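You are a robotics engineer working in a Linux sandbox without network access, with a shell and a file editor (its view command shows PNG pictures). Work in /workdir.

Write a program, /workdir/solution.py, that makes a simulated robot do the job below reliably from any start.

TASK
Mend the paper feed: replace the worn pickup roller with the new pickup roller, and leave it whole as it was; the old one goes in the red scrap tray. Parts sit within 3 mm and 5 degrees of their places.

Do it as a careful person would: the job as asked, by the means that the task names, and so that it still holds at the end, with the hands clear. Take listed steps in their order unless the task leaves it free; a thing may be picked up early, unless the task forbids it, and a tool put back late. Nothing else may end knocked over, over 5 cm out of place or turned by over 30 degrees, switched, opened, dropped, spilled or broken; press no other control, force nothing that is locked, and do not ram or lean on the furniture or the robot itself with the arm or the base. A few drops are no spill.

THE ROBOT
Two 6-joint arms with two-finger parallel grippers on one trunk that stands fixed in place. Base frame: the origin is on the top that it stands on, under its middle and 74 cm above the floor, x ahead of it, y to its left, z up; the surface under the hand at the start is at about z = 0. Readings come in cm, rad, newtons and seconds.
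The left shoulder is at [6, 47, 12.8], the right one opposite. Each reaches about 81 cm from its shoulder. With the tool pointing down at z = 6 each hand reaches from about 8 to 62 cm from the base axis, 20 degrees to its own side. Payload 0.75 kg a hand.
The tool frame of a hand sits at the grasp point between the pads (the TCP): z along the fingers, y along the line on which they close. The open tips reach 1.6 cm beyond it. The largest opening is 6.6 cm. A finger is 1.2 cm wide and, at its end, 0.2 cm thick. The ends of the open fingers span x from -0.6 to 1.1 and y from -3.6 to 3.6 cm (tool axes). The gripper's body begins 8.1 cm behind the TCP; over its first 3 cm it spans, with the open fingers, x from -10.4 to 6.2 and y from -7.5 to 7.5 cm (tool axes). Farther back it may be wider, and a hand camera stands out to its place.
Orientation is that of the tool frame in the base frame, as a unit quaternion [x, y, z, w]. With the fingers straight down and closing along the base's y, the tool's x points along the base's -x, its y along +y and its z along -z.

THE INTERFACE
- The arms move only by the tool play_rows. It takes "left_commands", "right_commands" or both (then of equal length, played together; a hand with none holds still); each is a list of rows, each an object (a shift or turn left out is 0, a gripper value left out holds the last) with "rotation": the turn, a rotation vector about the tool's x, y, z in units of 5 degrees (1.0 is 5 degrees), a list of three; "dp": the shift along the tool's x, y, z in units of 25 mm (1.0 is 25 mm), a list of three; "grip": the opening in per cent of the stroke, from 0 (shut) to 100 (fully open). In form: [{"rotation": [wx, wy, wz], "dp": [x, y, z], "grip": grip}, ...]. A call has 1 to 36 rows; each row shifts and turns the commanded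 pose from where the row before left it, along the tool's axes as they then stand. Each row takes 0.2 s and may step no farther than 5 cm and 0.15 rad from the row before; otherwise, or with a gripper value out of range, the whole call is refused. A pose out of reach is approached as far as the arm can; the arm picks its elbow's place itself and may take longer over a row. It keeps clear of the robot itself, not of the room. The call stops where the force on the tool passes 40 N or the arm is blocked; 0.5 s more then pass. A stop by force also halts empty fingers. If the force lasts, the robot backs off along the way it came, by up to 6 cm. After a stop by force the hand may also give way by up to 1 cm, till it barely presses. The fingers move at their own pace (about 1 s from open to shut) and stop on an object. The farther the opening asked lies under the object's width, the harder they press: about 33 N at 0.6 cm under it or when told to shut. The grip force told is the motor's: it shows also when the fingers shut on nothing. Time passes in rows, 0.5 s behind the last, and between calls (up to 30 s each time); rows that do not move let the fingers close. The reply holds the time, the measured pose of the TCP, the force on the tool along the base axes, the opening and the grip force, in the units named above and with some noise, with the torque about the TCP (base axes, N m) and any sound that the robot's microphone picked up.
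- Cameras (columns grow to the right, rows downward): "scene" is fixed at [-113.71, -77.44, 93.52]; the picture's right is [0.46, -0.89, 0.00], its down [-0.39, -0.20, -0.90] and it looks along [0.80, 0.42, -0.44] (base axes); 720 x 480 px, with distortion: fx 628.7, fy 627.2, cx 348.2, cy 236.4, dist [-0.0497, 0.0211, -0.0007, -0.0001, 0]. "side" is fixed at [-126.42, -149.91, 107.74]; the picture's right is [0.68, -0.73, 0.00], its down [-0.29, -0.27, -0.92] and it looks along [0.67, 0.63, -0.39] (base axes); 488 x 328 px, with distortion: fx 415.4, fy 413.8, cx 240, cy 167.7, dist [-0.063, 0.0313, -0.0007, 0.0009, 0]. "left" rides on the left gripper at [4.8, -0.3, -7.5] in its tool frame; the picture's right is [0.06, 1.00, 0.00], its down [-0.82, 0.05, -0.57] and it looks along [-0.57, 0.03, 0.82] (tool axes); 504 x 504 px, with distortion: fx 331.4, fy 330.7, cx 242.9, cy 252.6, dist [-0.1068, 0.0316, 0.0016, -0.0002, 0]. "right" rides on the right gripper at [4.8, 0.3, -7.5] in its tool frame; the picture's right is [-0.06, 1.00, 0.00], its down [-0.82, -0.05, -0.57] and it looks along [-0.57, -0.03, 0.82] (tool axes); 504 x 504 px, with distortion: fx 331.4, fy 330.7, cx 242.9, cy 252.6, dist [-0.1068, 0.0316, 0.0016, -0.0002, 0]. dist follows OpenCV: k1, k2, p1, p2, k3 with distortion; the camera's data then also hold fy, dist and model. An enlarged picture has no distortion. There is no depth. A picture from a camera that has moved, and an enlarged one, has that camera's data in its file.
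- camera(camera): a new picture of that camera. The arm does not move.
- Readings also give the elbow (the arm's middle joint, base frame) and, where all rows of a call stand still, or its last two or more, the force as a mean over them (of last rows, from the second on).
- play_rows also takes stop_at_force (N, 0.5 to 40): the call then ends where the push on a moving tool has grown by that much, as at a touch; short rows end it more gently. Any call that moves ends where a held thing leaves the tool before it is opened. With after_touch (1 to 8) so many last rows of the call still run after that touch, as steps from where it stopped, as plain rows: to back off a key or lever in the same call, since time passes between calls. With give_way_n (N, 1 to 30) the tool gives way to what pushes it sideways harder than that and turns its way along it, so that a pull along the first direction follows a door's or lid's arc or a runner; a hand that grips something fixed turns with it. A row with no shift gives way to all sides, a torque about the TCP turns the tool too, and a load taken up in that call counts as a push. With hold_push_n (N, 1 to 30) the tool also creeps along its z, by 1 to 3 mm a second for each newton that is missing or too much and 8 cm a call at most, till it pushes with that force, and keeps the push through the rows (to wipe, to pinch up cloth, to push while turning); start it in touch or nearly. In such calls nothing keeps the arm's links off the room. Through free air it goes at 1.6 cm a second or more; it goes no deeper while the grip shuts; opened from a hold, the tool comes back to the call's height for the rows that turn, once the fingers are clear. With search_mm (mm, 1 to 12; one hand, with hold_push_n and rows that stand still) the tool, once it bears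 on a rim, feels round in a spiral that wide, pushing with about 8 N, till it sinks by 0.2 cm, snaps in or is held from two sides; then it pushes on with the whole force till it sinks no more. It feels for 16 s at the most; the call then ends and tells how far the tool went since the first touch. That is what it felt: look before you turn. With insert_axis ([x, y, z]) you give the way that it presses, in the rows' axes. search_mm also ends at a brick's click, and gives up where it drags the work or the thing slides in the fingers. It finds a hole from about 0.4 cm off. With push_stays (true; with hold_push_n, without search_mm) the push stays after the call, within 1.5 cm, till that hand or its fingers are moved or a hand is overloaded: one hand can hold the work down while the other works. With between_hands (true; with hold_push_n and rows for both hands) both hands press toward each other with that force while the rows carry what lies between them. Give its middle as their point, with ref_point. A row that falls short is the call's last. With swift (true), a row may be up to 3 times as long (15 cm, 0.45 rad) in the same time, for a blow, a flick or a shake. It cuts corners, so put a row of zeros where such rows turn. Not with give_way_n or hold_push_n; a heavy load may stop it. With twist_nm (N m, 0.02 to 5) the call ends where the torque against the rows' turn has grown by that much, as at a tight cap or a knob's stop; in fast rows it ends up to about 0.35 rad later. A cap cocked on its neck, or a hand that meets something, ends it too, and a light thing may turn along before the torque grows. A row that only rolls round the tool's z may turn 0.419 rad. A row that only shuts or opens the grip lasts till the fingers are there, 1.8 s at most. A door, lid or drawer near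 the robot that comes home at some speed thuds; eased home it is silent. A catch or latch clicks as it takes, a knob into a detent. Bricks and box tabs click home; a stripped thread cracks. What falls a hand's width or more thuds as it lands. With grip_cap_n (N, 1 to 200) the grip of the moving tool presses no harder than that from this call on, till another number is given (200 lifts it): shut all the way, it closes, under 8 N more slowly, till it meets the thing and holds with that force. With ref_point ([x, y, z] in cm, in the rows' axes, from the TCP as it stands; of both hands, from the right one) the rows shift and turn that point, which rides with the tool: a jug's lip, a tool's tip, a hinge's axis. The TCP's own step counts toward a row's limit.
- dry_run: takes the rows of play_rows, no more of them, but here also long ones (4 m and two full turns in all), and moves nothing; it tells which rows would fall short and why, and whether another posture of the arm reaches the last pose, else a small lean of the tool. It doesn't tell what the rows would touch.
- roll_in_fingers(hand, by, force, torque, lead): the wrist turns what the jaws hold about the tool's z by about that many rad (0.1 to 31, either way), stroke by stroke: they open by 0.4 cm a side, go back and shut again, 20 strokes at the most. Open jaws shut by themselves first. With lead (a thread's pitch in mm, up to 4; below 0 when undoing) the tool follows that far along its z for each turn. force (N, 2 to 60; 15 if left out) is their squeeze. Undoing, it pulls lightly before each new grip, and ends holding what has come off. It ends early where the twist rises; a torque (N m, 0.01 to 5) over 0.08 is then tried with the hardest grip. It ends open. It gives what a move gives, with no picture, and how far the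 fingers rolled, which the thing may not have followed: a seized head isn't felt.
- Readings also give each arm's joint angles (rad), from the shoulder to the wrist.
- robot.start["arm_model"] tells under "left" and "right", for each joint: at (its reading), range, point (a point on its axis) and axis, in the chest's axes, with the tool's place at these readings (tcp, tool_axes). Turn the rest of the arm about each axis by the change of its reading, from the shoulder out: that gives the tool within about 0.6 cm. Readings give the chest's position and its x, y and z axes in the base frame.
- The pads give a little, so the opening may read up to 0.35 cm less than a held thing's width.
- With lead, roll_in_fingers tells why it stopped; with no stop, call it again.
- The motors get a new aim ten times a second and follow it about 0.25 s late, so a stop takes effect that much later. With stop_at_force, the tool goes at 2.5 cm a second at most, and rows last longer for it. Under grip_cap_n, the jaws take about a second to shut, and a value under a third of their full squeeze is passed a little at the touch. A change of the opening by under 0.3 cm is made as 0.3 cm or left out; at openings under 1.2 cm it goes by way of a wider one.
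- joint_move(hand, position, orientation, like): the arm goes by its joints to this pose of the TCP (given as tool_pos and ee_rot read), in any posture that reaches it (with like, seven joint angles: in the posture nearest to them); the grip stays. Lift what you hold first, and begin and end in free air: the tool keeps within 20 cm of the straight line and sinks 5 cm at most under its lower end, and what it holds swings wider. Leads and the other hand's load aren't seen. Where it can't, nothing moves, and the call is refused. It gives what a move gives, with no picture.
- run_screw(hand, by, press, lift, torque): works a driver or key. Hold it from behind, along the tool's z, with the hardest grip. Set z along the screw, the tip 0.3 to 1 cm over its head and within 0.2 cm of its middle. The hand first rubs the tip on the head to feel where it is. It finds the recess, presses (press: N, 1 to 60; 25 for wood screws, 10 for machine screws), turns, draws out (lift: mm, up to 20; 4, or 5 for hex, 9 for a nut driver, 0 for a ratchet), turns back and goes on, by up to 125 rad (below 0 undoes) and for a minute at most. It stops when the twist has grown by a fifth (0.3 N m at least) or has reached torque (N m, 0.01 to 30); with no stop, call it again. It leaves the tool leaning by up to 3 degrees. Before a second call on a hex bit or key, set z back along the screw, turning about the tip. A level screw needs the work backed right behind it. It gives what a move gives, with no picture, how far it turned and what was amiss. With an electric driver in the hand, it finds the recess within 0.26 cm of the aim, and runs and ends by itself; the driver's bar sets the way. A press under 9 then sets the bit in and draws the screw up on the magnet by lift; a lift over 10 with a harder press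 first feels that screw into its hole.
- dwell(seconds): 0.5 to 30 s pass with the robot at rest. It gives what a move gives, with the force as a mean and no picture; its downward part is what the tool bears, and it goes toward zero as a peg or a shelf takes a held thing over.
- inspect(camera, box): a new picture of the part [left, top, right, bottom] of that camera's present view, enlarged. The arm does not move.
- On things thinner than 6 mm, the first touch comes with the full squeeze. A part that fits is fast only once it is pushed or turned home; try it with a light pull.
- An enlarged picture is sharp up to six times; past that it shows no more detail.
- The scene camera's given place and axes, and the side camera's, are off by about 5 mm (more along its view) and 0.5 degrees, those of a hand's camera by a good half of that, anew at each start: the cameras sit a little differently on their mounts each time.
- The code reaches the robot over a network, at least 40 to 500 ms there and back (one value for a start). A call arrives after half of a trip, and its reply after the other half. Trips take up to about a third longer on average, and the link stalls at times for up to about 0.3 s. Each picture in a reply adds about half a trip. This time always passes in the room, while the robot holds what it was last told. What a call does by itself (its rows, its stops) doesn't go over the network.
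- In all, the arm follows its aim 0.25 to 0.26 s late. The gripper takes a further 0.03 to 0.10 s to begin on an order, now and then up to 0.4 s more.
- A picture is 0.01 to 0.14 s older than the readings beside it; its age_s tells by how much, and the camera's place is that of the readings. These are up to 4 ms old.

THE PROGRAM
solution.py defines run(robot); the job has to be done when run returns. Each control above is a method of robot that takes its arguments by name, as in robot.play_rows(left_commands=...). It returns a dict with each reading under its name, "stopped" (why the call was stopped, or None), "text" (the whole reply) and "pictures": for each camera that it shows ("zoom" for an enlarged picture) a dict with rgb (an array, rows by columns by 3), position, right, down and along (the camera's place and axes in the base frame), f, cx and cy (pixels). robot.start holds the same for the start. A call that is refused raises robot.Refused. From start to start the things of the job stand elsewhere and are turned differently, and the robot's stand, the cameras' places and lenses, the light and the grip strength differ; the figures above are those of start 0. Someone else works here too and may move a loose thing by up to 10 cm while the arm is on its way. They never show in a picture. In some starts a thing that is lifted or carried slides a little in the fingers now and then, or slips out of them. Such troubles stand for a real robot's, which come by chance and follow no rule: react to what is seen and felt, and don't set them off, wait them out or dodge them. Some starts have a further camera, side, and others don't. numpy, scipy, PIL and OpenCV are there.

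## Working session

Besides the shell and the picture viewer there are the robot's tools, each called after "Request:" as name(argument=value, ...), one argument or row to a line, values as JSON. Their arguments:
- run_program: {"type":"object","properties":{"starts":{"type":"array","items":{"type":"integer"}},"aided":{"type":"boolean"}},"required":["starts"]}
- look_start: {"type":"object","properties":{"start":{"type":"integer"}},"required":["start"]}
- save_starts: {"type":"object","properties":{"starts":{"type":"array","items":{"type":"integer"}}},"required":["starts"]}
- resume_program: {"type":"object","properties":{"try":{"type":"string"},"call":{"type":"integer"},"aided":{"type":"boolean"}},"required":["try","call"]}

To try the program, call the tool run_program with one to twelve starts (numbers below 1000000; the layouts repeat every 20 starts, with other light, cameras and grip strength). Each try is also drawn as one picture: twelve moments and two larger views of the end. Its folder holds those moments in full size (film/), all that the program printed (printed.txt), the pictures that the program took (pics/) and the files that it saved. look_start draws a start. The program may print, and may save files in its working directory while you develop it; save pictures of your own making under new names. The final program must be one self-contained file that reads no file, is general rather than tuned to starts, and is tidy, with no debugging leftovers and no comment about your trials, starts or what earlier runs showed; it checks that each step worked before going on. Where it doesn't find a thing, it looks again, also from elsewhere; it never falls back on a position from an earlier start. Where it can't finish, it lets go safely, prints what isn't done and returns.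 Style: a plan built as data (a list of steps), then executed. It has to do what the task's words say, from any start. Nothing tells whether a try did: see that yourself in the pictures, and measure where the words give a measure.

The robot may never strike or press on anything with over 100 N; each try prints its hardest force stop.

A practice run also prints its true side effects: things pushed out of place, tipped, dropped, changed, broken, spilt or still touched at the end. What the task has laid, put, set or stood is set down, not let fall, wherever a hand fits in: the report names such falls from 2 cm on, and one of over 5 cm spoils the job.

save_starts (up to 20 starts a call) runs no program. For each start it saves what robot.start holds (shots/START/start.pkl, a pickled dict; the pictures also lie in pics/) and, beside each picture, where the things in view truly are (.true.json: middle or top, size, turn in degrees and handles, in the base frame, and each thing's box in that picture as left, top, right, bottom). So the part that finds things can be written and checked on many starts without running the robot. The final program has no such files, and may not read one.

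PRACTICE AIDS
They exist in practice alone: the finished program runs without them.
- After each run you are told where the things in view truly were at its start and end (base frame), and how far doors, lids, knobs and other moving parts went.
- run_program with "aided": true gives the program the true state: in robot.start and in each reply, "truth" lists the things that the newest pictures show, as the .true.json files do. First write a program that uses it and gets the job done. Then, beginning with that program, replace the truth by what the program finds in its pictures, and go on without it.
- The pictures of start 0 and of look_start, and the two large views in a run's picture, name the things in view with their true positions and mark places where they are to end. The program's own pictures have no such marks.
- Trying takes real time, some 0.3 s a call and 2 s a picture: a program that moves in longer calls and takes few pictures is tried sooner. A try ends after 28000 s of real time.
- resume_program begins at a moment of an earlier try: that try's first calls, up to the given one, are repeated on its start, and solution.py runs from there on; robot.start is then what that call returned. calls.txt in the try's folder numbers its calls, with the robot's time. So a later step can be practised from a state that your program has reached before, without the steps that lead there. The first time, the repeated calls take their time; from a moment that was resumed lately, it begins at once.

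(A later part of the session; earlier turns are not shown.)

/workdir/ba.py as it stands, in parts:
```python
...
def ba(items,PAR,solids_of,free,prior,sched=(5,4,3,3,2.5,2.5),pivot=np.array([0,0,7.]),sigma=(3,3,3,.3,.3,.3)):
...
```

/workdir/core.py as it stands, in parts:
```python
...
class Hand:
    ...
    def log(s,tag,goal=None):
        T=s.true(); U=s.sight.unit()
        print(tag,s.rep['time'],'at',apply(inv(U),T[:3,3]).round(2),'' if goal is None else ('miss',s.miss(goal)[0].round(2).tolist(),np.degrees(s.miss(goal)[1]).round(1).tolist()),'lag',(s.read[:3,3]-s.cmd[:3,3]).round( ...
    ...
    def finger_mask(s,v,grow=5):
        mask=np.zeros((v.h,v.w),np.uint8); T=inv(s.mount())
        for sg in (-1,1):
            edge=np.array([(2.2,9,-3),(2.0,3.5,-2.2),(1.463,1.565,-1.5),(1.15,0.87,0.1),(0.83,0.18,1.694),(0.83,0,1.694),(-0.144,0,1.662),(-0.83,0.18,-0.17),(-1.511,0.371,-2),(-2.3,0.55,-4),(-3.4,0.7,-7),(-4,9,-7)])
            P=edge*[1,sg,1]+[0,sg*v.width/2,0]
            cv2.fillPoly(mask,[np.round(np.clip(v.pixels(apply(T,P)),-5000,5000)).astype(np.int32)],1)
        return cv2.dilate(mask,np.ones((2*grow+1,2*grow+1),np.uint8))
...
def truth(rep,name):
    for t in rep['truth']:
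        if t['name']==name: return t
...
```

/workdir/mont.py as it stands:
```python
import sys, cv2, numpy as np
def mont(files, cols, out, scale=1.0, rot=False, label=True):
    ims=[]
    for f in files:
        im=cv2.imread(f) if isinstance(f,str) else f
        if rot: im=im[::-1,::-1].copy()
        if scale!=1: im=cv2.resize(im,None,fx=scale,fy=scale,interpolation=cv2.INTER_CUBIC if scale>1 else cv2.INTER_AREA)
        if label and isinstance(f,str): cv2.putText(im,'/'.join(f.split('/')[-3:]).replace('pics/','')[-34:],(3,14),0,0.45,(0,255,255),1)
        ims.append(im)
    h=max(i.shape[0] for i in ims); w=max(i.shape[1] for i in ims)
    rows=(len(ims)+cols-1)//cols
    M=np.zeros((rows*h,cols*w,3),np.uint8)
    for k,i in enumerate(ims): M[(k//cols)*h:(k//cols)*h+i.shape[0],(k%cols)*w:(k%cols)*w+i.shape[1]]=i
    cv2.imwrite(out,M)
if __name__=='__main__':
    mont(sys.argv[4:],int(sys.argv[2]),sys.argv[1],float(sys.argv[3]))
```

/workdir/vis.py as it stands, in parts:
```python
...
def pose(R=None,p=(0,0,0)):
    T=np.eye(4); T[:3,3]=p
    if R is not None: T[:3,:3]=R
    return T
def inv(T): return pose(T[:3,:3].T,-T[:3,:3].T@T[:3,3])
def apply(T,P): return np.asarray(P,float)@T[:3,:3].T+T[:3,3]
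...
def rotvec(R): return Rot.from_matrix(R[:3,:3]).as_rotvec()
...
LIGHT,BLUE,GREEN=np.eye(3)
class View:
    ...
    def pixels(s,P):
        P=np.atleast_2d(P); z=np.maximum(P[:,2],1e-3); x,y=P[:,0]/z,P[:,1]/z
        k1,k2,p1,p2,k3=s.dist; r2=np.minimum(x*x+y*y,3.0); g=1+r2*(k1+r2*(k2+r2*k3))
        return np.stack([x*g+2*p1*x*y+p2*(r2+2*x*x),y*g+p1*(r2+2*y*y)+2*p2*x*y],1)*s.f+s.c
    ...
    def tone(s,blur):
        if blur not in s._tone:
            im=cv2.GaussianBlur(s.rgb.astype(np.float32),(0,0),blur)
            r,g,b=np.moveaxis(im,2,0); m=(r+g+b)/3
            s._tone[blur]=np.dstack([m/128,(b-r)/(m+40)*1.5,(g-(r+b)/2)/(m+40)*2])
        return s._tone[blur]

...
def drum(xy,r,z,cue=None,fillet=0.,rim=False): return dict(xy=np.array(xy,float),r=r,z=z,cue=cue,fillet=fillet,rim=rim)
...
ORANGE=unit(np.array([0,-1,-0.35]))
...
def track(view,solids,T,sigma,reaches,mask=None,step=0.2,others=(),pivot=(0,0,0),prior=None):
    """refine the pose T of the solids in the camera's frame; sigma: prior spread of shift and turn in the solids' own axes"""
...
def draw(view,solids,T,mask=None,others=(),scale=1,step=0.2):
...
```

Request:
run_program(
  starts=[0],
  aided=true,
)

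```text
start 0: the program ran to its end; ended at 158 s after 179 calls; force stops 0; side effects: none; picture: runs/006_start0/film.png
truly, at the start (base frame, cm): brake roller middle [29.0, -12.6, 4.4], turned -90.0 degrees; new pickup roller middle [13.6, -7.1, 1.7], turned 142.0 degrees; feed gear middle [29.0, -9.4, 6.9], turned -90.0 degrees; green shaft clip middle [29.0, -12.5, 6.9], turned -90.0 degrees; orange shaft clip middle [29.0, -9.4, 8.5], turned -90.0 degrees; worn pickup roller middle [29.0, -9.4, 4.4], turned -90.0 degrees; red scrap tray top [28.7, 12.8, 0.4], turned -77.0 degrees; scrap tray middle [28.7, 12.8, 1.2], turned -77.0 degrees; leaflet middle [55.6, -18.9, 13.3], turned -98.0 degrees
truly, at the end (base frame, cm): brake roller middle [29.0, -12.6, 4.4], turned -90.0 degrees; new pickup roller middle [13.6, -7.1, 1.7], turned 142.0 degrees; feed gear middle [19.2, -19.7, 0.8], turned -92.0 degrees; green shaft clip middle [29.0, -12.5, 6.9], turned -90.0 degrees; orange shaft clip middle [19.4, -12.6, 0.7], turned -92.0 degrees; worn pickup roller middle [26.2, -23.7, 1.7], turned -92.0 degrees; red scrap tray top [28.7, 12.8, 0.4], turned -77.0 degrees; scrap tray middle [28.7, 12.8, 1.2], turned -77.0 degrees; leaflet middle [55.6, -18.9, 13.3], turned -98.0 degrees
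4.3   7.1 -10.2] w 2.88 33.3  
pull 128.1 at [-0.01  0.27  8.7 ]  lag [ 0.22  0.12 -1.35] F [ 4.3  7.6 -9.1] w 2.88 33.1  
pull 128.9 at [-0.04  0.27  9.2 ]  lag [ 0.19  0.11 -1.34] F [ 4.8  7.6 -8.9] w 2.88 32.7  
pull 129.8 at [-0.02  0.26  9.84]  lag [ 0.2   0.11 -1.2 ] F [ 5.   7.9 -9.2] w 2.88 32.9  
pull 130.6 at [-0.02  0.27 10.17]  lag [ 0.2   0.11 -1.37] F [  4.9   8.1 -10.3] w 2.88 33.1  
pull 131.5 at [-0.03  0.26 10.73]  lag [ 0.19  0.11 -1.31] F [  3.6   8.2 -10. ] w 2.88 33.0  
pull 132.3 at [-0.09  0.14 11.5 ]  lag [ 0.13 -0.01 -1.04] F [ 0.7  1.6 -3.2] w 2.88 32.9  
pull 133.2 at [-0.18  0.02 12.05]  lag [ 0.03 -0.13 -0.99] F [-0.4  0.1 -3.4] w 2.88 33.1  
unit 0.84 chi 4.0 [ 0.01 -0.01  0.08] [ 0.82 -0.05 -0.01]
{'name': 'worn pickup roller', 'centre': [29.1, -9.5, 12.6], 'size': [3.0, 3.0, 3.4], 'yaw': -92.0, 'tilt': 1, 'foot_top_z': [10.9, 14.3]}
  settle 139.3 at [ -2.85 -13.99   5.5 ] ('miss', [-0.15, -0.01, -0.5], [-0.2, 0.4, 0.0]) lag [0.39 0.14 0.84] F [0.7 1.1 3.1] w 2.88 33.8  
  settle 140.2 at [ -3.02 -13.98   5.02] ('miss', [0.02, -0.02, -0.02], [0.1, 0.1, 0.0]) lag [0.34 0.16 0.7 ] F [0.6 0.6 3.1] w 2.88 33.4  
lower 141.2 at [ -3.04 -14.     4.58]  lag [0.33 0.13 0.66] F [0.4 1.1 2.5] w 2.88 33.0  
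lower 142.0 at [ -3.03 -13.97   4.18]  lag [0.34 0.16 0.66] F [0.4 0.9 2.2] w 2.88 33.1  
lower 142.9 at [ -3.03 -13.96   3.75]  lag [0.35 0.17 0.63] F [0.3 0.6 2.9] w 2.88 33.5  
lower 143.7 at [ -3.11 -14.04   3.31]  lag [0.27 0.08 0.59] F [0.4 1.2 2.7] w 2.88 32.8  
lower 144.6 at [ -3.08 -14.03   2.89]  lag [0.31 0.09 0.57] F [0.8 0.4 2.3] w 2.88 33.2  
lower 145.4 at [ -3.05 -14.     2.76]  lag [0.34 0.12 0.84] F [-3.2 -2.5 17.3] w 2.88 32.9  
lower 146.2 at [ -3.04 -13.97   2.74]  lag [0.35 0.15 1.22] F [-5.6 -7.2 32.5] w 2.88 33.4  
{'name': 'worn pickup roller', 'centre': [26.2, -23.7, 1.7], 'size': [3.0, 3.0, 3.4], 'yaw': -92.0, 'tilt': 0, 'foot_top_z': [0.0, 3.4]}
{'name': 'worn pickup roller', 'centre': [26.2, -23.7, 1.7], 'size': [3.0, 3.0, 3.4], 'yaw': -92.0, 'tilt': 0, 'foot_top_z': [0.0, 3.4]}
unit 0.92 chi 0.4 [-0.02  0.01 -0.02] [0.01 0.07 0.02]
unit 0.93 chi 6.6 [-0.04 -0.16 -0.1 ] [-0.24  0.12 -0.3 ]
[29.549 -9.714  0.006  0.     0.     0.     0.     0.     0.     0.     0.     0.     0.     0.     0.     0.     0.     0.     0.     0.     0.     0.     0.     0.     0.005  0.002  0.001 -0.043
 -0.016  0.056 -0.005  0.003 -0.038  0.312  0.069 -0.178 -0.003 -0.    -0.    -0.024  0.037 -0.013 -0.001  0.    -0.001]
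```

```bash
cd /workdir; sed 's/  */ /g' runs/006_start0/printed.txt | cut -c1-170 | head -130
```

```text
fingers 1.0 1.256220584454966 [ 0.312 0.068 -0.185 0. -0. -0. ]
unit 0.95 chi 1.2 [-0.77 -0.09 0.16] [0.64 2.51 3.07]
unit 0.96 chi 1.2 [-0.02 0.03 0.01] [-0.02 -0.22 -0.01]
===== orange shaft clip
 settle 12.5 at [ 0.06 0.33 12.48] ('miss', [-0.06, -0.09, 0.02], [-0.0, 0.2, -0.0]) lag [ 0.17 -0.33 -0.02] F [-3.6 -5.4 0. ] w 3.0 0.1 
 settle 13.4 at [ 0.06 0.41 12.5 ] ('miss', [-0.06, -0.17, -0.0], [-0.0, 0.2, -0.0]) lag [ 0.21 -0.18 -0. ] F [0.5 0.5 1.5] w 3.0 0.0 
 settle 14.2 at [ 0.06 0.39 12.44] ('miss', [-0.06, -0.15, 0.06], [-0.0, 0.2, -0.0]) lag [ 0.26 -0.07 -0.06] F [2.1 2.4 2.1] w 3.0 0.1 
 settle 15.1 at [-0.08 0.45 12.38] ('miss', [0.09, -0.2, 0.12], [-0.3, -0.2, 0.1]) lag [ 0.16 0.1 -0.11] F [3.4 4.4 1.1] w 3.0 0.1 
 settle 15.9 at [-0.15 0.32 12.27] ('miss', [0.15, -0.07, 0.23], [-0.0, -0.3, 0.1]) lag [ 0.02 0.13 -0.22] F [3.4 5. 0.4] w 3.0 0.0 
 settle 16.9 at [-0.09 0.19 12.16] ('miss', [0.08, 0.07, 0.34], [0.2, -0.4, -0.0]) lag [-0.03 0.05 -0.33] F [2.4 3.8 0.8] w 3.0 0.1 
 settle 17.8 at [-0.05 0.03 12.17] ('miss', [0.04, 0.22, 0.33], [0.6, -0.2, -0.2]) lag [-0.06 -0.16 -0.73] F [-1. -1. -3.1] w 3.0 0.0 
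 settle 18.6 at [ 0. 0.17 12.52] ('miss', [-0.01, 0.07, -0.02], [0.5, -0.1, -0.1]) lag [-0.04 -0.19 -0.78] F [ 0.3 -1.3 -3.8] w 3.0 0.0 
unit 0.98 chi 1.9 [ 0.09 0.01 -0.02] [ 0.26 -0.08 -0.05]
 settle 20.1 at [ 0.08 0.55 12.04] ('miss', [-0.08, -0.3, -1.48], [-0.8, 0.5, 0.8]) lag [0.06 0.12 0.1 ] F [-0.2 1.1 0.9] w 3.0 0.1 
 settle 21.2 at [ 0.09 0.33 11.3 ] ('miss', [-0.09, -0.08, -0.74], [-0.9, 0.6, 0.3]) lag [0.15 0.14 0.39] F [0.7 0.7 2.4] w 3.0 0.0 
 settle 22.0 at [ 0.02 0.22 10.7 ] ('miss', [-0.02, 0.03, -0.14], [0.0, 0.0, -0.1]) lag [0.15 0.09 0.32] F [-0.7 -1.1 1.4] w 3.0 0.0 
 settle 22.9 at [ 0.01 0.19 10.11] ('miss', [-0.01, 0.06, -0.55], [0.1, -0.1, -0.2]) lag [0.16 0.04 0.53] F [0.4 0.3 2.9] w 3.0 0.0 
 settle 23.7 at [0.06 0.27 9.62] ('miss', [-0.06, -0.03, -0.06], [0.3, -0.1, -0.2]) lag [0.22 0.07 0.43] F [0.2 0.7 3.1] w 3.0 0.1 
 settle 24.5 at [-0.01 0.2 9.45] ('miss', [0.01, 0.05, 0.11], [0.3, -0.1, -0.1]) lag [0.19 0.01 0.26] F [1. 1.5 2.5] w 3.0 0.0 
gripped 26.0 at [-0.04 0.22 9.32] lag [0.16 0.03 0.13] F [0.6 1.4 4.9] w 1.48 33.1 
gripped 26.8 at [-0.04 0.22 9.32] lag [0.16 0.03 0.13] F [1.6 1.7 3.7] w 1.48 33.1 
unit 0.99 chi 1.6 [-0.01 0.02 -0.03] [ 0.17 -0.11 0. ]
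{'name': 'orange shaft clip', 'centre': [29.0, -9.4, 8.5], 'size': [1.6, 1.6, 1.4], 'yaw': -91.0, 'tilt': 0, 'foot_top_z': [7.8, 9.2]}
pull 28.1 at [-0.04 0.2 9.34] lag [ 0.16 0.03 -0.37] F [ 2. 2.5 -4.5] w 1.48 32.7 
pull 29.0 at [-0.05 0.22 9.64] lag [ 0.15 0.04 -0.57] F [ 1.5 2.5 -5.1] w 1.48 32.9 
pull 29.8 at [-0.05 0.23 9.92] lag [ 0.14 0.05 -0.79] F [ 1.1 3.6 -4.5] w 1.48 32.6 
pull 30.6 at [-0.17 0.05 10.21] lag [ 0.02 -0.12 -0.99] F [-0.1 0.3 -3.6] w 1.48 32.9 
pull 31.4 at [-0.14 0.02 10.54] lag [ 0.04 -0.15 -1.16] F [ 0.4 -0.1 -4.1] w 1.48 33.1 
pull 32.3 at [-0.15 0.05 11.09] lag [ 0.03 -0.12 -1.11] F [-0.4 0.2 -4.1] w 1.48 33.3 
pull 33.1 at [-0.13 0.14 11.57] lag [ 0.04 -0.04 -1.13] F [ 0.5 1.2 -4.1] w 1.48 33.0 
pull 33.9 at [-0.17 0.06 12.04] lag [ 0.01 -0.12 -1.16] F [ 1. 0.8 -2.9] w 1.48 32.5 
pull 34.8 at [-0.14 0.07 12.58] lag [ 0.03 -0.11 -1.12] F [-0.6 0.3 -5.2] w 1.48 33.5 
unit 0.93 chi 1.8 [ 0.02 -0.01 0.07] [ 0.62 -0.05 0. ]
{'name': 'orange shaft clip', 'centre': [29.1, -9.4, 12.5], 'size': [1.6, 1.6, 1.4], 'yaw': -91.0, 'tilt': 0, 'foot_top_z': [11.8, 13.2]}
 settle 40.5 at [-9.98 -2.85 5.3 ] ('miss', [-0.02, -0.15, -0.3], [-0.1, 0.3, 0.0]) lag [0.1 0.27 0.49] F [0.5 0.8 2.2] w 1.48 32.2 
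lower 41.6 at [-9.86 -2.83 4.76] lag [0.23 0.29 0.35] F [-0.2 1.2 2.5] w 1.48 33.4 
lower 42.4 at [-9.88 -2.89 4.52] lag [0.21 0.23 0.51] F [0.3 1.2 2.4] w 1.48 32.4 
lower 43.2 at [-9.87 -2.97 4.09] lag [0.23 0.15 0.48] F [0. 0.5 1.3] w 1.48 32.9 
lower 44.0 at [-9.86 -2.9 3.63] lag [0.24 0.22 0.42] F [0.5 0.4 2.4] w 1.48 33.0 
lower 44.9 at [-9.87 -2.96 3.22] lag [0.24 0.16 0.41] F [-0.4 1.7 2.8] w 1.48 32.8 
lower 45.8 at [-9.89 -2.99 2.8 ] lag [0.23 0.13 0.39] F [-0.8 0.4 1.1] w 1.48 32.6 
lower 46.6 at [-9.85 -2.91 2.3 ] lag [0.27 0.21 0.29] F [0.4 1.4 2.7] w 1.48 33.2 
lower 47.4 at [-9.87 -2.94 1.93] lag [0.26 0.18 0.32] F [-0.3 1. 2.7] w 1.48 33.1 
lower 48.3 at [-9.83 -2.89 1.57] lag [0.3 0.23 0.36] F [0.2 1.5 7.8] w 1.48 32.9 
lower 49.1 at [-9.82 -2.89 1.56] lag [0.31 0.23 0.75] F [-1.6 -3.8 17.9] w 1.48 33.1 
lower 49.9 at [-9.83 -2.9 1.57] lag [0.31 0.22 1.15] F [-2.3 -5.3 24.5] w 1.48 33.0 
{'name': 'orange shaft clip', 'centre': [19.3, -12.7, 0.7], 'size': [1.6, 1.6, 1.4], 'yaw': -91.0, 'tilt': 1, 'foot_top_z': [0.0, 1.4]}
{'name': 'orange shaft clip', 'centre': [19.4, -12.6, 0.7], 'size': [1.6, 1.6, 1.4], 'yaw': -92.0, 'tilt': 0, 'foot_top_z': [0.0, 1.4]}
===== feed gear
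 settle 58.2 at [ 0.1 0.26 12.55] ('miss', [-0.1, -0.01, -0.05], [0.2, 0.2, -0.0]) lag [ 0.14 -0.41 0.04] F [-3.1 -6. -2.6] w 5.17 0.1 
unit 0.97 chi 0.1 [0.01 0. 0.02] [ 0.01 0.03 -0. ]
 settle 60.0 at [ 0.25 0.77 10.27] ('miss', [-0.25, -0.52, -1.71], [-0.0, 0.4, -0.1]) lag [0.38 0.1 0.55] F [1.2 1.6 2.8] w 5.17 0.1 
 settle 61.1 at [-0.2 0.48 8.96] ('miss', [0.2, -0.23, -0.4], [-0.3, -0.3, -0.2]) lag [0.14 0.24 0.45] F [0.5 2. 2.4] w 5.17 0.0 
 settle 61.9 at [-0. 0.32 8.77] ('miss', [0.0, -0.07, -0.21], [-0.2, -0.3, -0.1]) lag [0.18 0.26 0.54] F [0.3 2. 2.8] w 5.17 0.0 
 settle 62.7 at [0.09 0.16 7.82] ('miss', [-0.09, 0.09, -0.26], [-0.2, 0.2, -0.2]) lag [0.27 0.16 0.43] F [0.3 1.1 2.7] w 5.17 0.1 
 settle 63.6 at [0.03 0.16 7.58] ('miss', [-0.03, 0.09, -0.02], [0.1, 0.2, 0.4]) lag [0.29 0.09 0.37] F [0.1 0.1 2.6] w 5.17 0.1 
 settle 64.4 at [0.02 0.16 7.57] ('miss', [-0.02, 0.09, -0.01], [0.1, 0.2, 0.1]) lag [0.31 0.02 0.36] F [-1.2 -0.6 0. ] w 5.17 0.0 
 settle 65.2 at [0.01 0.16 7.55] ('miss', [-0.02, 0.08, 0.01], [0.1, 0.2, 0.1]) lag [ 0.32 -0.05 0.34] F [-0.2 -2.7 0.7] w 5.17 0.1 
 settle 66.1 at [-0.06 0.16 7.31] ('miss', [0.06, 0.09, 0.25], [0.3, 0.0, 0.0]) lag [ 0.26 -0.12 0.1 ] F [-2.2 -4.3 1.7] w 5.17 0.1 
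 settle 66.9 at [-0.16 0.26 7.39] ('miss', [0.16, -0.01, 0.17], [0.2, -0.4, 0.1]) lag [ 0.12 -0.08 -0.12] F [-3. -5.3 -1.3] w 5.17 0.1 
 settle 67.8 at [-0.12 0.33 7.55] ('miss', [0.12, -0.08, 0.01], [0.2, -0.4, -0.2]) lag [ 0.03 -0.01 -0.16] F [-3.7 -4.5 -0.9] w 5.17 0.0 
 settle 68.6 at [-0.03 0.34 7.57] ('miss', [0.03, -0.09, -0.01], [0.1, -0.2, -0.3]) lag [ 0.03 0.07 -0.15] F [0.4 1.1 0.2] w 5.17 0.1 
 settle 69.4 at [0.05 0.35 7.54] ('miss', [-0.05, -0.1, 0.02], [0.1, 0.0, -0.2]) lag [ 0.08 0.15 -0.17] F [1.2 2.1 0.7] w 5.17 0.0 
 settle 70.3 at [0.15 0.16 7.39] ('miss', [-0.15, 0.09, 0.17], [0.0, -0.2, 0.2]) lag [ 0.23 0.05 -0.32] F [4.1 4.6 0.3] w 5.17 0.2 
gripped 71.7 at [-0.05 0.25 7.32] lag [ 0.03 0.14 -0.39] F [2.3 4.8 0.2] w 3.79 33.0 
gripped 72.5 at [-0.05 0.24 7.33] lag [ 0.03 0.13 -0.38] F [2.1 5. 0.9] w 3.79 32.4 
unit 0.99 chi 2.8 [-0.04 -0.01 -0.06] [-0.03 -0.06 0.01]
{'name': 'feed gear', 'centre': [29.0, -9.4, 6.9], 'size': [3.9, 3.9, 1.6], 'yaw': -92.0, 'tilt': 0, 'foot_top_z': [6.1, 7.7]}
pull 73.9 at [-0.01 0.21 7.38] lag [ 0.03 0.09 -0.88] F [ 1.7 3.4 -3.4] w 3.79 33.3 
pull 74.8 at [-0.02 0.21 7.49] lag [ 0.02 0.09 -1.26] F [ 2.7 4.4 -5.9] w 3.79 33.5 
pull 75.6 at [-0.02 0.21 7.88] lag [ 0.02 0.09 -1.37] F [ 2.3 5.9 -5.9] w 3.79 33.2 
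pull 76.5 at [-0. 0.21 8.44] lag [ 0.03 0.09 -1.31] F [ 3.3 6. -5.9] w 3.79 33.2 
pull 77.3 at [-0.02 0.21 9.02] lag [ 0.01 0.09 -1.23] F [ 1.9 4.7 -5.9] w 3.79 33.1 
pull 78.1 at [-0.04 0.19 9.52] lag [-0.01 0.07 -1.23] F [ 2.1 5.3 -5.8] w 3.79 33.5 
pull 79.0 at [-0.16 -0.01 10.13] lag [-0.14 -0.13 -1.12] F [ 0.6 -0.1 -4.4] w 3.79 32.9 
pull 79.8 at [-0.16 -0.01 10.49] lag [-0.14 -0.13 -1.26] F [ 0.9 0.6 -4.4] w 3.79 33.0 
pull 80.7 at [-0.11 0.07 11.07] lag [-0.09 -0.05 -1.18] F [ 0.2 0.7 -3.6] w 3.79 33.2 
pull 81.5 at [-0.12 0.02 11.54] lag [-0.11 -0.1 -1.21] F [ 0.6 0.8 -3.8] w 3.79 33.1 
pull 82.3 at [-0.05 0.05 12.15] lag [-0.04 -0.07 -1.09] F [ 1.1 0.7 -3.6] w 3.79 33.5 
pull 83.2 at [-0.04 0.07 12.54] lag [-0.03 -0.05 -1.2 ] F [ 0. 0.6 -3.8] w 3.79 33.1 
unit 0.79 chi 4.2 [0.03 0.02 0.1 ] [ 0.53 0.01 -0. ]
{'name': 'feed gear', 'centre': [29.1, -9.4, 13.0], 'size': [3.9, 3.9, 1.6], 'yaw': -92.0, 'tilt': 1, 'foot_top_z': [12.2, 13.8]}
 settle 89.2 at [-9.92 -9.89 5.19] ('miss', [-0.08, -0.11, -0.19], [-0.3, 0.2, -0.0]) lag [0.38 0.28 0.33] F [0.7 0.9 2.8] w 3.79 33.2 
lower 90.3 at [-10.04 -9.92 4.78] lag [0.27 0.24 0.31] F [1.2 1. 3.5] w 3.79 33.3 
lower 91.1 at [-10.09 -9.97 4.51] lag [0.23 0.19 0.45] F [0.6 1.2 2.6] w 3.79 32.9 
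lower 92.0 at [-10.04 -9.9 4.1 ] lag [0.28 0.26 0.43] F [0.5 0.6 3.2] w 3.79 32.8 
lower 92.8 at [-10.06 -9.94 3.71] lag [0.27 0.22 0.44] F [0.6 1.8 2.4] w 3.79 33.0 
lower 93.6 at [-10.02 -9.94 3.26] lag [0.32 0.22 0.39] F [ 0.7 -0.1 2.9] w 3.79 33.0 
lower 94.5 at [-10.06 -9.99 2.75] lag [0.28 0.16 0.28] F [0.6 1.1 2.9] w 3.79 33.1 
lower 95.3 at [-10.04 -9.95 2.33] lag [0.31 0.2 0.26] F [0.3 0.9 3.1] w 3.79 33.0 
lower 96.1 at [-10.04 -9.94 2.02] lag [0.32 0.21 0.35] F [0.4 0.8 3.1] w 3.79 33.2 
lower 97.0 at [-9.96 -9.92 1.62] lag [0.4 0.23 0.35] F [0.2 0.5 2.2] w 3.79 33.0 
lower 97.8 at [-9.96 -9.95 1.55] lag [0.4 0.2 0.68] F [ 0. -1.6 17.8] w 3.79 32.9 
lower 98.7 at [-9.97 -9.95 1.55] lag [0.4 0.2 1.08] F [-2.6 -8.8 32. ] w 3.79 32.8 
{'name': 'feed gear', 'centre': [19.2, -19.7, 1.2], 'size': [3.9, 3.9, 1.6], 'yaw': -91.0, 'tilt': 1, 'foot_top_z': [0.3, 2.0]}
{'name': 'feed gear', 'centre': [19.2, -19.7, 0.8], 'size': [3.9, 3.9, 1.6], 'yaw': -92.0, 'tilt': 0, 'foot_top_z': [0.0, 1.6]}
===== worn pickup roller
 settle 108.5 at [ 0.13 0.23 12.39] ('miss', [-0.13, 0.02, 0.11], [0.1, 0.1, -0.1]) lag [ 0. 0.04 -0.11] F [-0.2 1.6 1.1] w 4.39 0.1 
 settle 109.4 at [ 0.13 0.24 12.39] ('miss', [-0.13, 0.01, 0.11], [0.1, 0.1, -0.1]) lag [ 0.11 0.03 -0.11] F [0.9 0.9 1.3] w 4.39 0.0 
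 settle 110.2 at [ 0.13 0.23 12.39] ('miss', [-0.13, 0.02, 0.11], [0.1, 0.1, -0.1]) lag [ 0.21 0.02 -0.11] F [0.4 1.1 0.5] w 4.39 0.0 
 settle 111.0 at [ 0.03 0.31 12.38] ('miss', [-0.03, -0.06, 0.12], [-0.1, -0.3, -0.1]) lag [ 0.22 0.08 -0.12] F [-1.7 -2.3 -1.1] w 4.39 0.1 
unit 0.98 chi 0.3 [0.02 0. 0.02] [ 0.02 0.02 -0.05]
 settle 113.3 at [0.03 0.31 8.85] ('miss', [-0.03, -0.06, -2.39], [-0.7, -0.0, -0.3]) lag [0.27 0.13 0.49] F [0.9 1. 2.4] w 4.39 0.0 
 settle 114.3 at [0.06 0.23 7.22] ('miss', [-0.06, 0.02, -0.76], [-0.3, 0.0, 0.2]) lag [0.33 0.09 0.53] F [ 0.5 -0.1 2.3] w 4.39 0.0 
 settle 115.2 at [-0.03 0.22 6.68] ('miss', [0.03, 0.03, -0.22], [-0.3, 0.2, 0.1]) lag [0.29 0.06 0.52] F [0.4 0.2 2.2] w 4.39 0.1 
 settle 116.0 at [-0.03 0.24 5.85] ('miss', [0.03, 0.01, -0.39], [0.4, -0.3, -0.1]) lag [0.27 0.06 0.55] F [-0.3 1. 2. ] w 4.39 0.0 
 settle 116.9 at [-0. 0.3 5.56] ('miss', [0.0, -0.05, -0.1], [-0.1, -0.1, -0.1]) lag [0.28 0.12 0.53] F [2.5 1.8 2.7] w 4.39 0.0 
gripped 118.3 at [-0.04 0.31 5.51] lag [0.24 0.12 0.48] F [ 0.1 -2.2 2.1] w 2.88 33.2 
gripped 119.2 at [-0.04 0.31 5.51] lag [0.24 0.12 0.48] F [-0.9 -1. 3.6] w 2.88 33.1 
unit 0.99 chi 1.5 [-0.03 0.03 -0.03] [-0.01 -0.08 0.11]
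{'name': 'worn pickup roller', 'centre': [29.0, -9.4, 4.4], 'size': [3.0, 3.0, 3.4], 'yaw': -92.0, 'tilt': 0, 'foot_top_z': [2.7, 6.1]}
pull 120.5 at [-0.04 0.25 5.54] lag [ 0.22 0.09 -0.01] F [-0.1 0. -2.4] w 2.88 33.5 
pull 121.4 at [-0.02 0.22 5.62] lag [ 0.24 0.06 -0.43] F [ 1.4 1.9 -6.2] w 2.88 33.1 
pull 122.2 at [-0.02 0.26 5.83] lag [ 0.24 0.1 -0.72] F [ 3.2 6.5 -5.5] w 2.88 33.1 
pull 123.1 at [-0.02 0.24 6.07] lag [ 0.23 0.08 -0.98] F [ 2.7 6.3 -9.2] w 2.88 32.9 
pull 123.9 at [-0.01 0.26 6.25] lag [ 0.24 0.1 -1.3 ] F [ 6.2 8.7 -10.8] w 2.88 33.2 
pull 124.8 at [-0.04 0.27 6.86] lag [ 0.21 0.11 -1.19] F [ 4. 6.7 -9.7] w 2.88 32.8 
pull 125.6 at [-0.03 0.27 7.33] lag [ 0.21 0.12 -1.22] F [ 3.7 6.2 -8.7] w 2.88 33.0 
pull 126.4 at [-0.02 0.26 7.8 ] lag [ 0.22 0.11 -1.25] F [ 4.7 7.9 -10.4] w 2.88 33.0 
pull 127.3 at [-0.03 0.27 8.31] lag [ 0.21 0.12 -1.24] F [ 4.3 7.1 -10.2] w 2.88 33.3 
pull 128.1 at [-0.01 0.27 8.7 ] lag [ 0.22 0.12 -1.35] F [ 4.3 7.6 -9.1] w 2.88 33.1 
pull 128.9 at [-0.04 0.27 9.2 ] lag [ 0.19 0.11 -1.34] F [ 4.8 7.6 -8.9] w 2.88 32.7 
pull 129.8 at [-0.02 0.26 9.84] lag [ 0.2 0.11 -1.2 ] F [ 5. 7.9 -9.2] w 2.88 32.9 
pull 130.6 at [-0.02 0.27 10.17] lag [ 0.2 0.11 -1.37] F [ 4.9 8.1 -10.3] w 2.88 33.1 
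pull 131.5 at [-0.03 0.26 10.73] lag [ 0.19 0.11 -1.31] F [ 3.6 8.2 -10. ] w 2.88 33.0 
pull 132.3 at [-0.09 0.14 11.5 ] lag [ 0.13 -0.01 -1.04] F [ 0.7 1.6 -3.2] w 2.88 32.9 
pull 133.2 at [-0.18 0.02 12.05] lag [ 0.03 -0.13 -0.99] F [-0.4 0.1 -3.4] w 2.88 33.1 
unit 0.84 chi 4.0 [ 0.01 -0.01 0.08] [ 0.82 -0.05 -0.01]
{'name': 'worn pickup roller', 'centre': [29.1, -9.5, 12.6], 'size': [3.0, 3.0, 3.4], 'yaw': -92.0, 'tilt': 1, 'foot_top_z': [10.9, 14.3]}
 settle 139.3 at [ -2.85 -13.99 5.5 ] ('miss', [-0.15, -0.01, -0.5], [-0.2, 0.4, 0.0]) lag [0.39 0.14 0.84] F [0.7 1.1 3.1] w 2.88 33.8 
```

```bash
cd /workdir; python3 - <<'EOF'
import pickle,cv2,numpy as np
from mont import mont
L=pickle.load(open('runs/006_start0/log.pkl','rb'))
Z=[i for i,l in enumerate(L) if 'dist' not in l['pic']]
print(Z,len(L))
ims=[]
for i in (6,8,9,11,16,18,19,21,23,26,28,29,31,33,35):
    im=L[i]['pic']['rgb'][:,:,::-1].copy(); cv2.putText(im,str(i),(5,20),0,0.7,(0,255,255),2); ims.append(im)
mont(ims,5,'v/a.png',0.75)
EOF
```

```text
[3, 4, 6, 8, 9, 10, 11, 13, 14, 16, 18, 19, 20, 21, 23, 24, 26, 28, 29, 30, 31, 33, 35] 36
```

View /workdir/v/a.png

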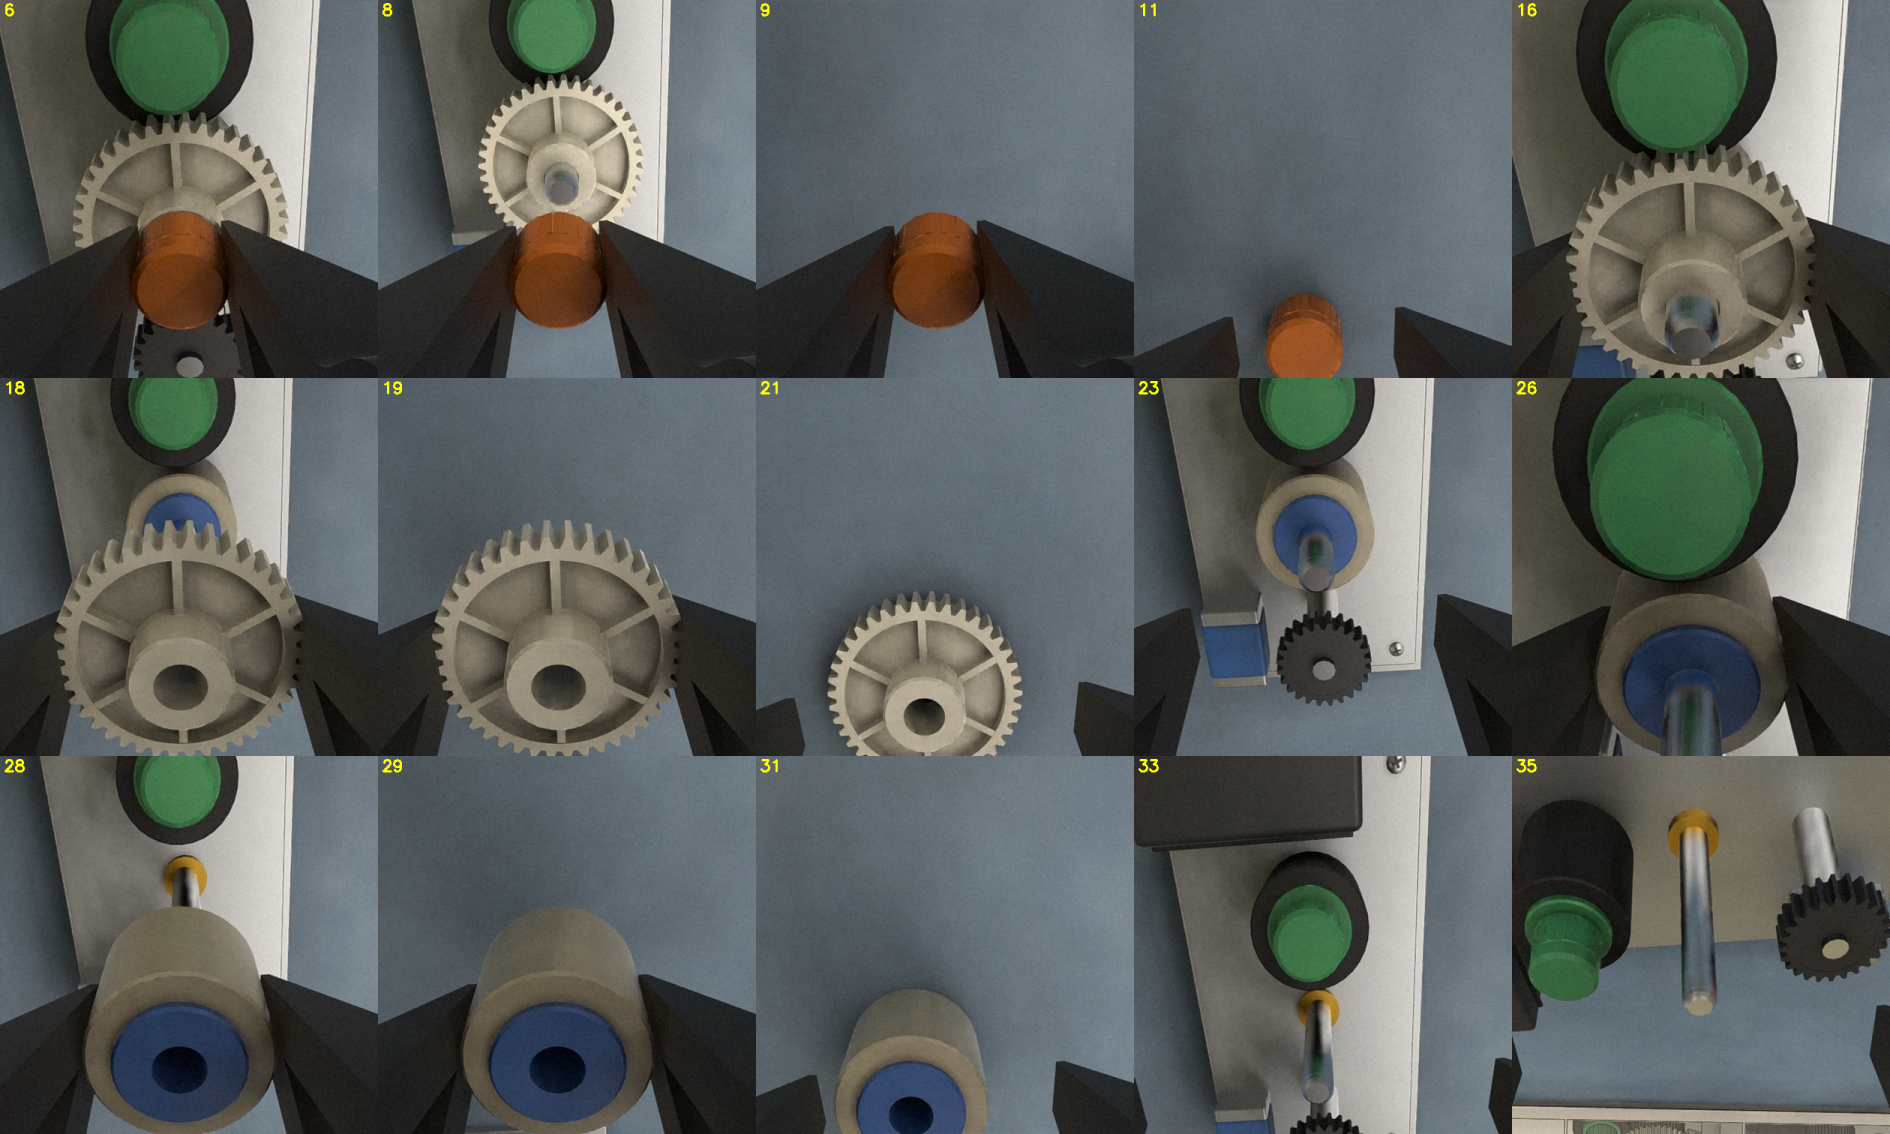

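```bash
cd /workdir; cat > t7.py <<'EOF'
import pickle
exec(open('vis.py').read()); exec(open('core.py').read())
from ba import ba
from mont import mont
np.set_printoptions(suppress=True,linewidth=200)
L=pickle.load(open('runs/006_start0/log.pkl','rb'))
class Fake:
    def __init__(s,M): s.M=M
    def mount(s): return s.M
def item(i,name,h):
    l=L[i]; v=View(l['pic']); v.width=l['w']; t=truth(l,name)
    T=inv(l['eye'])@l['U']@pose(p=np.array(t['centre'])-[29,-9.4,h/2])
    return dict(v=v,T=T,mask=Hand.finger_mask(Fake(l['mount']),v,2),i=i,sigma=(1,1,1,.004,.004,.001),step=0.08,l=l,T0=T)
def clip(p,it): return [drum((0,0),p['r'],(0,p['h1']),ORANGE,p['f0']),drum((0,0),p['r2'],(0.4,1.4),ORANGE,p['f'])]
def gear(p,it): return [drum((0,0),p['hr'],(1.5,p['hz']),-LIGHT,rim=True),drum((0,0),p['ir'],(0.5,p['iz']),-LIGHT,rim=True),drum((0,0),p['ur'],(0.8,1.6),LIGHT,0.02),drum((0,0),p['tr'],(0,p['tz']),-BLUE)]
def roller(p,it): return [drum((0,0),p['hr'],(3.3,p['hz']),-LIGHT,rim=True),drum((0,0),p['br'],(3.2,3.4),BLUE,0.03),drum((0,0),p['r'],(p['z0'],p['z1']),-BLUE,p['f'])]
ims=[]
for name,h,I,f,P in (('orange shaft clip',1.4,(3,4,6,8,9,10,11),clip,dict(r=0.8,h1=0.8,f0=0.03,r2=0.78,f=0.15)),
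    ('feed gear',1.6,(18,19,20,21),gear,dict(hr=0.4,hz=1.6,ir=1.55,iz=0.7,ur=0.77,tr=1.83,tz=0.7)),
    ('worn pickup roller',3.4,(28,29,30,31),roller,dict(hr=0.4,hz=3.4,br=1.02,r=1.48,z0=0.15,z1=3.25,f=0.1))):
    items=[item(i,name,h) for i in I]
    for it in items:
        it['T'],sh,_=track(it['v'],f(P,it),it['T'],[.2,.2,.2,.001,.001,.001],[20,14,10,6],it['mask'],0.08,pivot=np.array([0,0,h/2]))
    p=ba(items,P,f,list(P),{k:(P[k],3e3 if k not in ('r','hz') else 1e6) for k in P},sched=(10,8,6,5,4,3,3),pivot=np.array([0,0,h/2]))
    print(name,{k:round(float(v),3) for k,v in p.items()})
    for it in items:
        D=inv(it['T0'])@it['T']; print(it['i'],D[:3,3].round(2),np.degrees(rotvec(D)).round(1))
    ims+=[draw(it['v'],f(p,it),it['T'],it['mask'],step=0.08) for it in (items[-3],items[-4])]
mont(ims[::2]+ims[1::2],3,'v/a.png')
EOF
python3 t7.py
```

```text
10 0.977 0.021
8 0.973 0.003
6 0.985 0.003
5 0.988 0.003
4 0.988 0.002
3 0.988 0.003
3 0.987 0.0
orange shaft clip {'r': 0.8, 'h1': 0.8, 'f0': 0.022, 'r2': 0.788, 'f': 0.149}
3 [-0.02  0.   -0.15] [ 0.1 -0.1  0. ]
4 [-0.01 -0.03 -0.11] [-0.  -0.1 -0. ]
6 [-0.02 -0.02 -0.12] [0.  0.1 0. ]
8 [-0.04 -0.02 -0.17] [0.  0.1 0. ]
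9 [-0.04  0.18 -0.18] [ 0. -0. -0.]
10 [-0.14  0.2  -0.14] [0. 0. 0.]
11 [-0.15  0.07 -0.01] [ 0. -0.  0.]
10 0.273 0.067
8 0.379 0.02
6 0.439 0.018
5 0.498 0.019
4 0.513 0.017
3 0.506 0.02
3 0.508 0.008
feed gear {'hr': 0.4, 'hz': 1.6, 'ir': 1.545, 'iz': 0.747, 'ur': 0.761, 'tr': 1.86, 'tz': 0.667}
18 [-0.08 -0.27  0.41] [-0.  -0.1 -0. ]
19 [-0.14 -0.44  0.7 ] [ 0.4 -0.6  0. ]
20 [-0.19 -0.37  0.73] [ 0.5 -0.4  0. ]
21 [-0.17 -0.45  1.05] [ 0.1 -0.   0. ]
10 0.888 0.039
8 0.972 0.004
6 0.95 0.003
5 0.949 0.001
4 0.947 0.001
3 0.947 0.001
3 0.946 0.0
worn pickup roller {'hr': 0.416, 'hz': 3.402, 'br': 1.025, 'r': 1.48, 'z0': 0.191, 'z1': 3.254, 'f': 0.14}
28 [ 0.02 -0.1  -0.09] [-0.5  0.2 -0. ]
29 [-0.22 -0.   -0.07] [ 0.5 -0.3 -0. ]
30 [-0.25 -0.02 -0.1 ] [-0.1 -0.2 -0. ]
31 [-0.25 -0.03 -0.04] [-0.1 -0.  -0. ]
```

View /workdir/v/a.png

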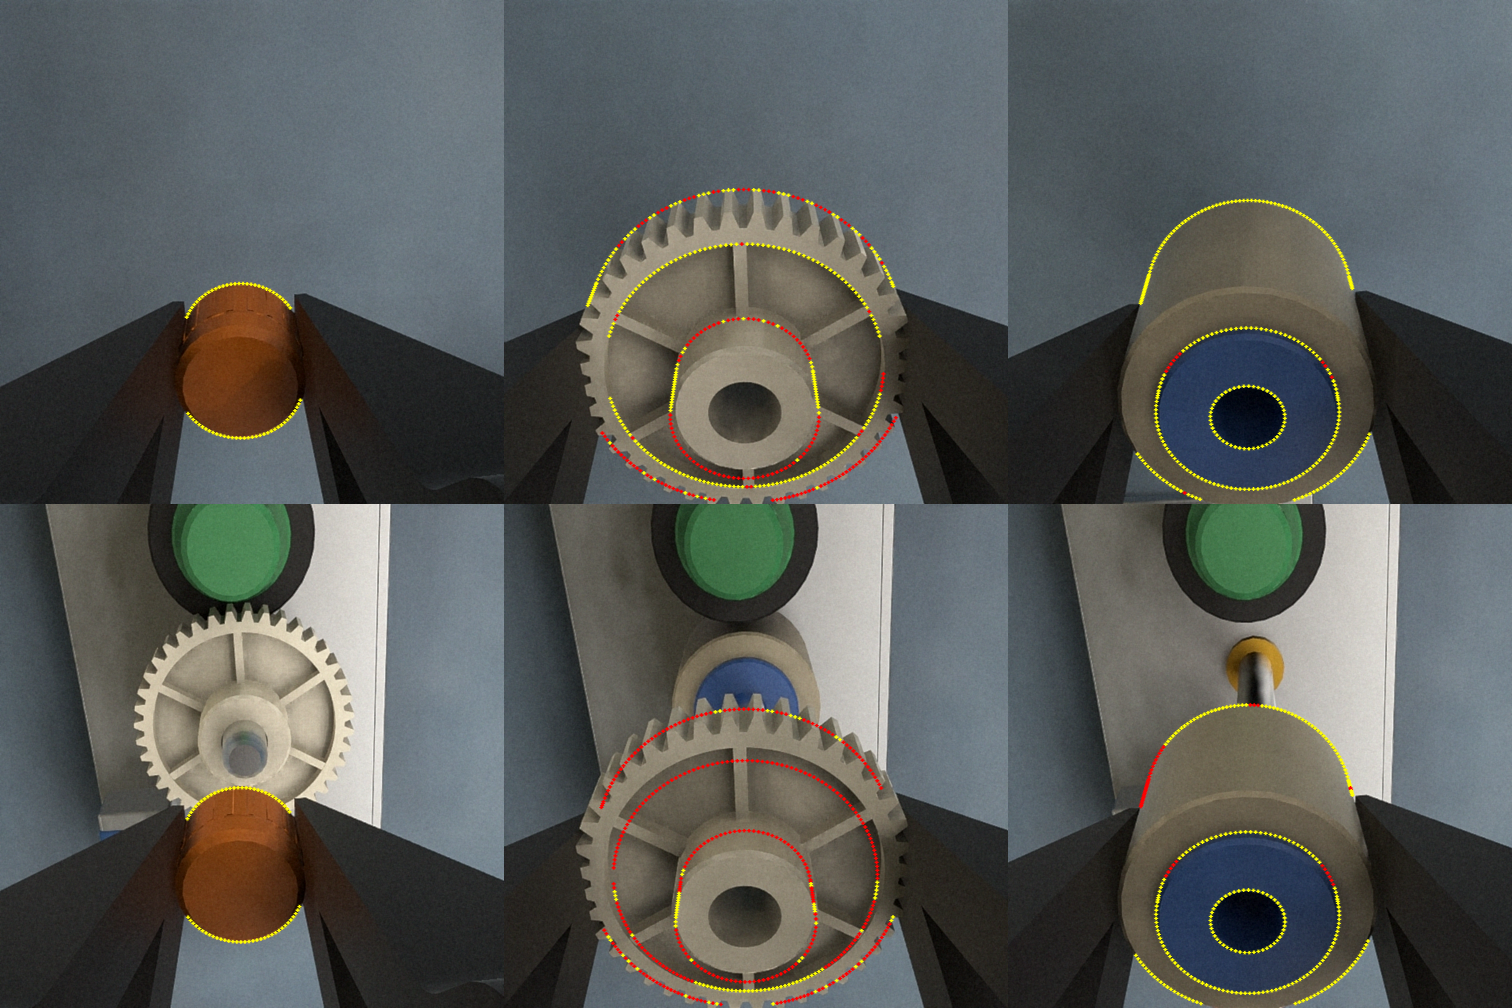

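```bash
cd /workdir; cat > t8.py <<'EOF'
import pickle
exec(open('vis.py').read()); exec(open('core.py').read())
from mont import mont
np.set_printoptions(suppress=True,linewidth=200)
L=pickle.load(open('runs/006_start0/log.pkl','rb'))
def warp(i,j,z,half=2.2,n=440):
    v=View(L[i]['pic']); g=np.linspace(-half,half,n); X,Y=np.meshgrid(g,g)
    uv=v.pixels(apply(L[j]['TU'],np.c_[X.ravel(),Y.ravel(),np.full(n*n,z)])).astype(np.float32).reshape(n,n,2)
    im=cv2.remap(v.rgb[:,:,::-1].copy(),uv[...,0],uv[...,1],cv2.INTER_CUBIC)
    for r in (0.4,0.75,1.6,1.95): 
        for a in np.arange(0,6.28,0.2): cv2.circle(im,(int((n/2-0.5+r*100*np.cos(a))*16),int((n/2-0.5+r*100*np.sin(a))*16)),12,(0,0,255),-1,cv2.LINE_AA,4)
    cv2.putText(im,f'{i} z={z}',(5,20),0,0.7,(0,255,255),2)
    return im
mont([warp(16,15,6.8),warp(16,15,6.9),warp(13,12,6.85),warp(16,15,7.7),warp(16,15,8.8),warp(33,32,8.8),warp(35,34,8.8),warp(35,34,2.7)],4,'v/a.png')
v=View(L[13]['pic']); a=np.arange(720)*np.pi/360
for r in (1.2,1.85):
    uv=v.pixels(apply(L[12]['TU'],np.c_[r*np.cos(a),r*np.sin(a),np.full(720,6.85)])).astype(np.float32)
    s=cv2.remap(v.tone(1.0)[...,0],uv[None,:,0],uv[None,:,1],cv2.INTER_LINEAR)[0]; F=np.fft.rfft(s); k=np.argsort(-np.abs(F[4:]))[:4]+4; print(r,k,np.abs(F[k]).round(1),(-np.degrees(np.angle(F[k]))/k).round(1))
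EOF
python3 t8.py
```

```text
1.2 [18  6 24 12] [27.3 22.8 20.3 19.8] [-9.8  0.2  0.3 -0.7]
1.85 [ 4  6 40 13] [7.  3.5 3.  2.8] [-25.1   2.2   3.3  -1.2]
```

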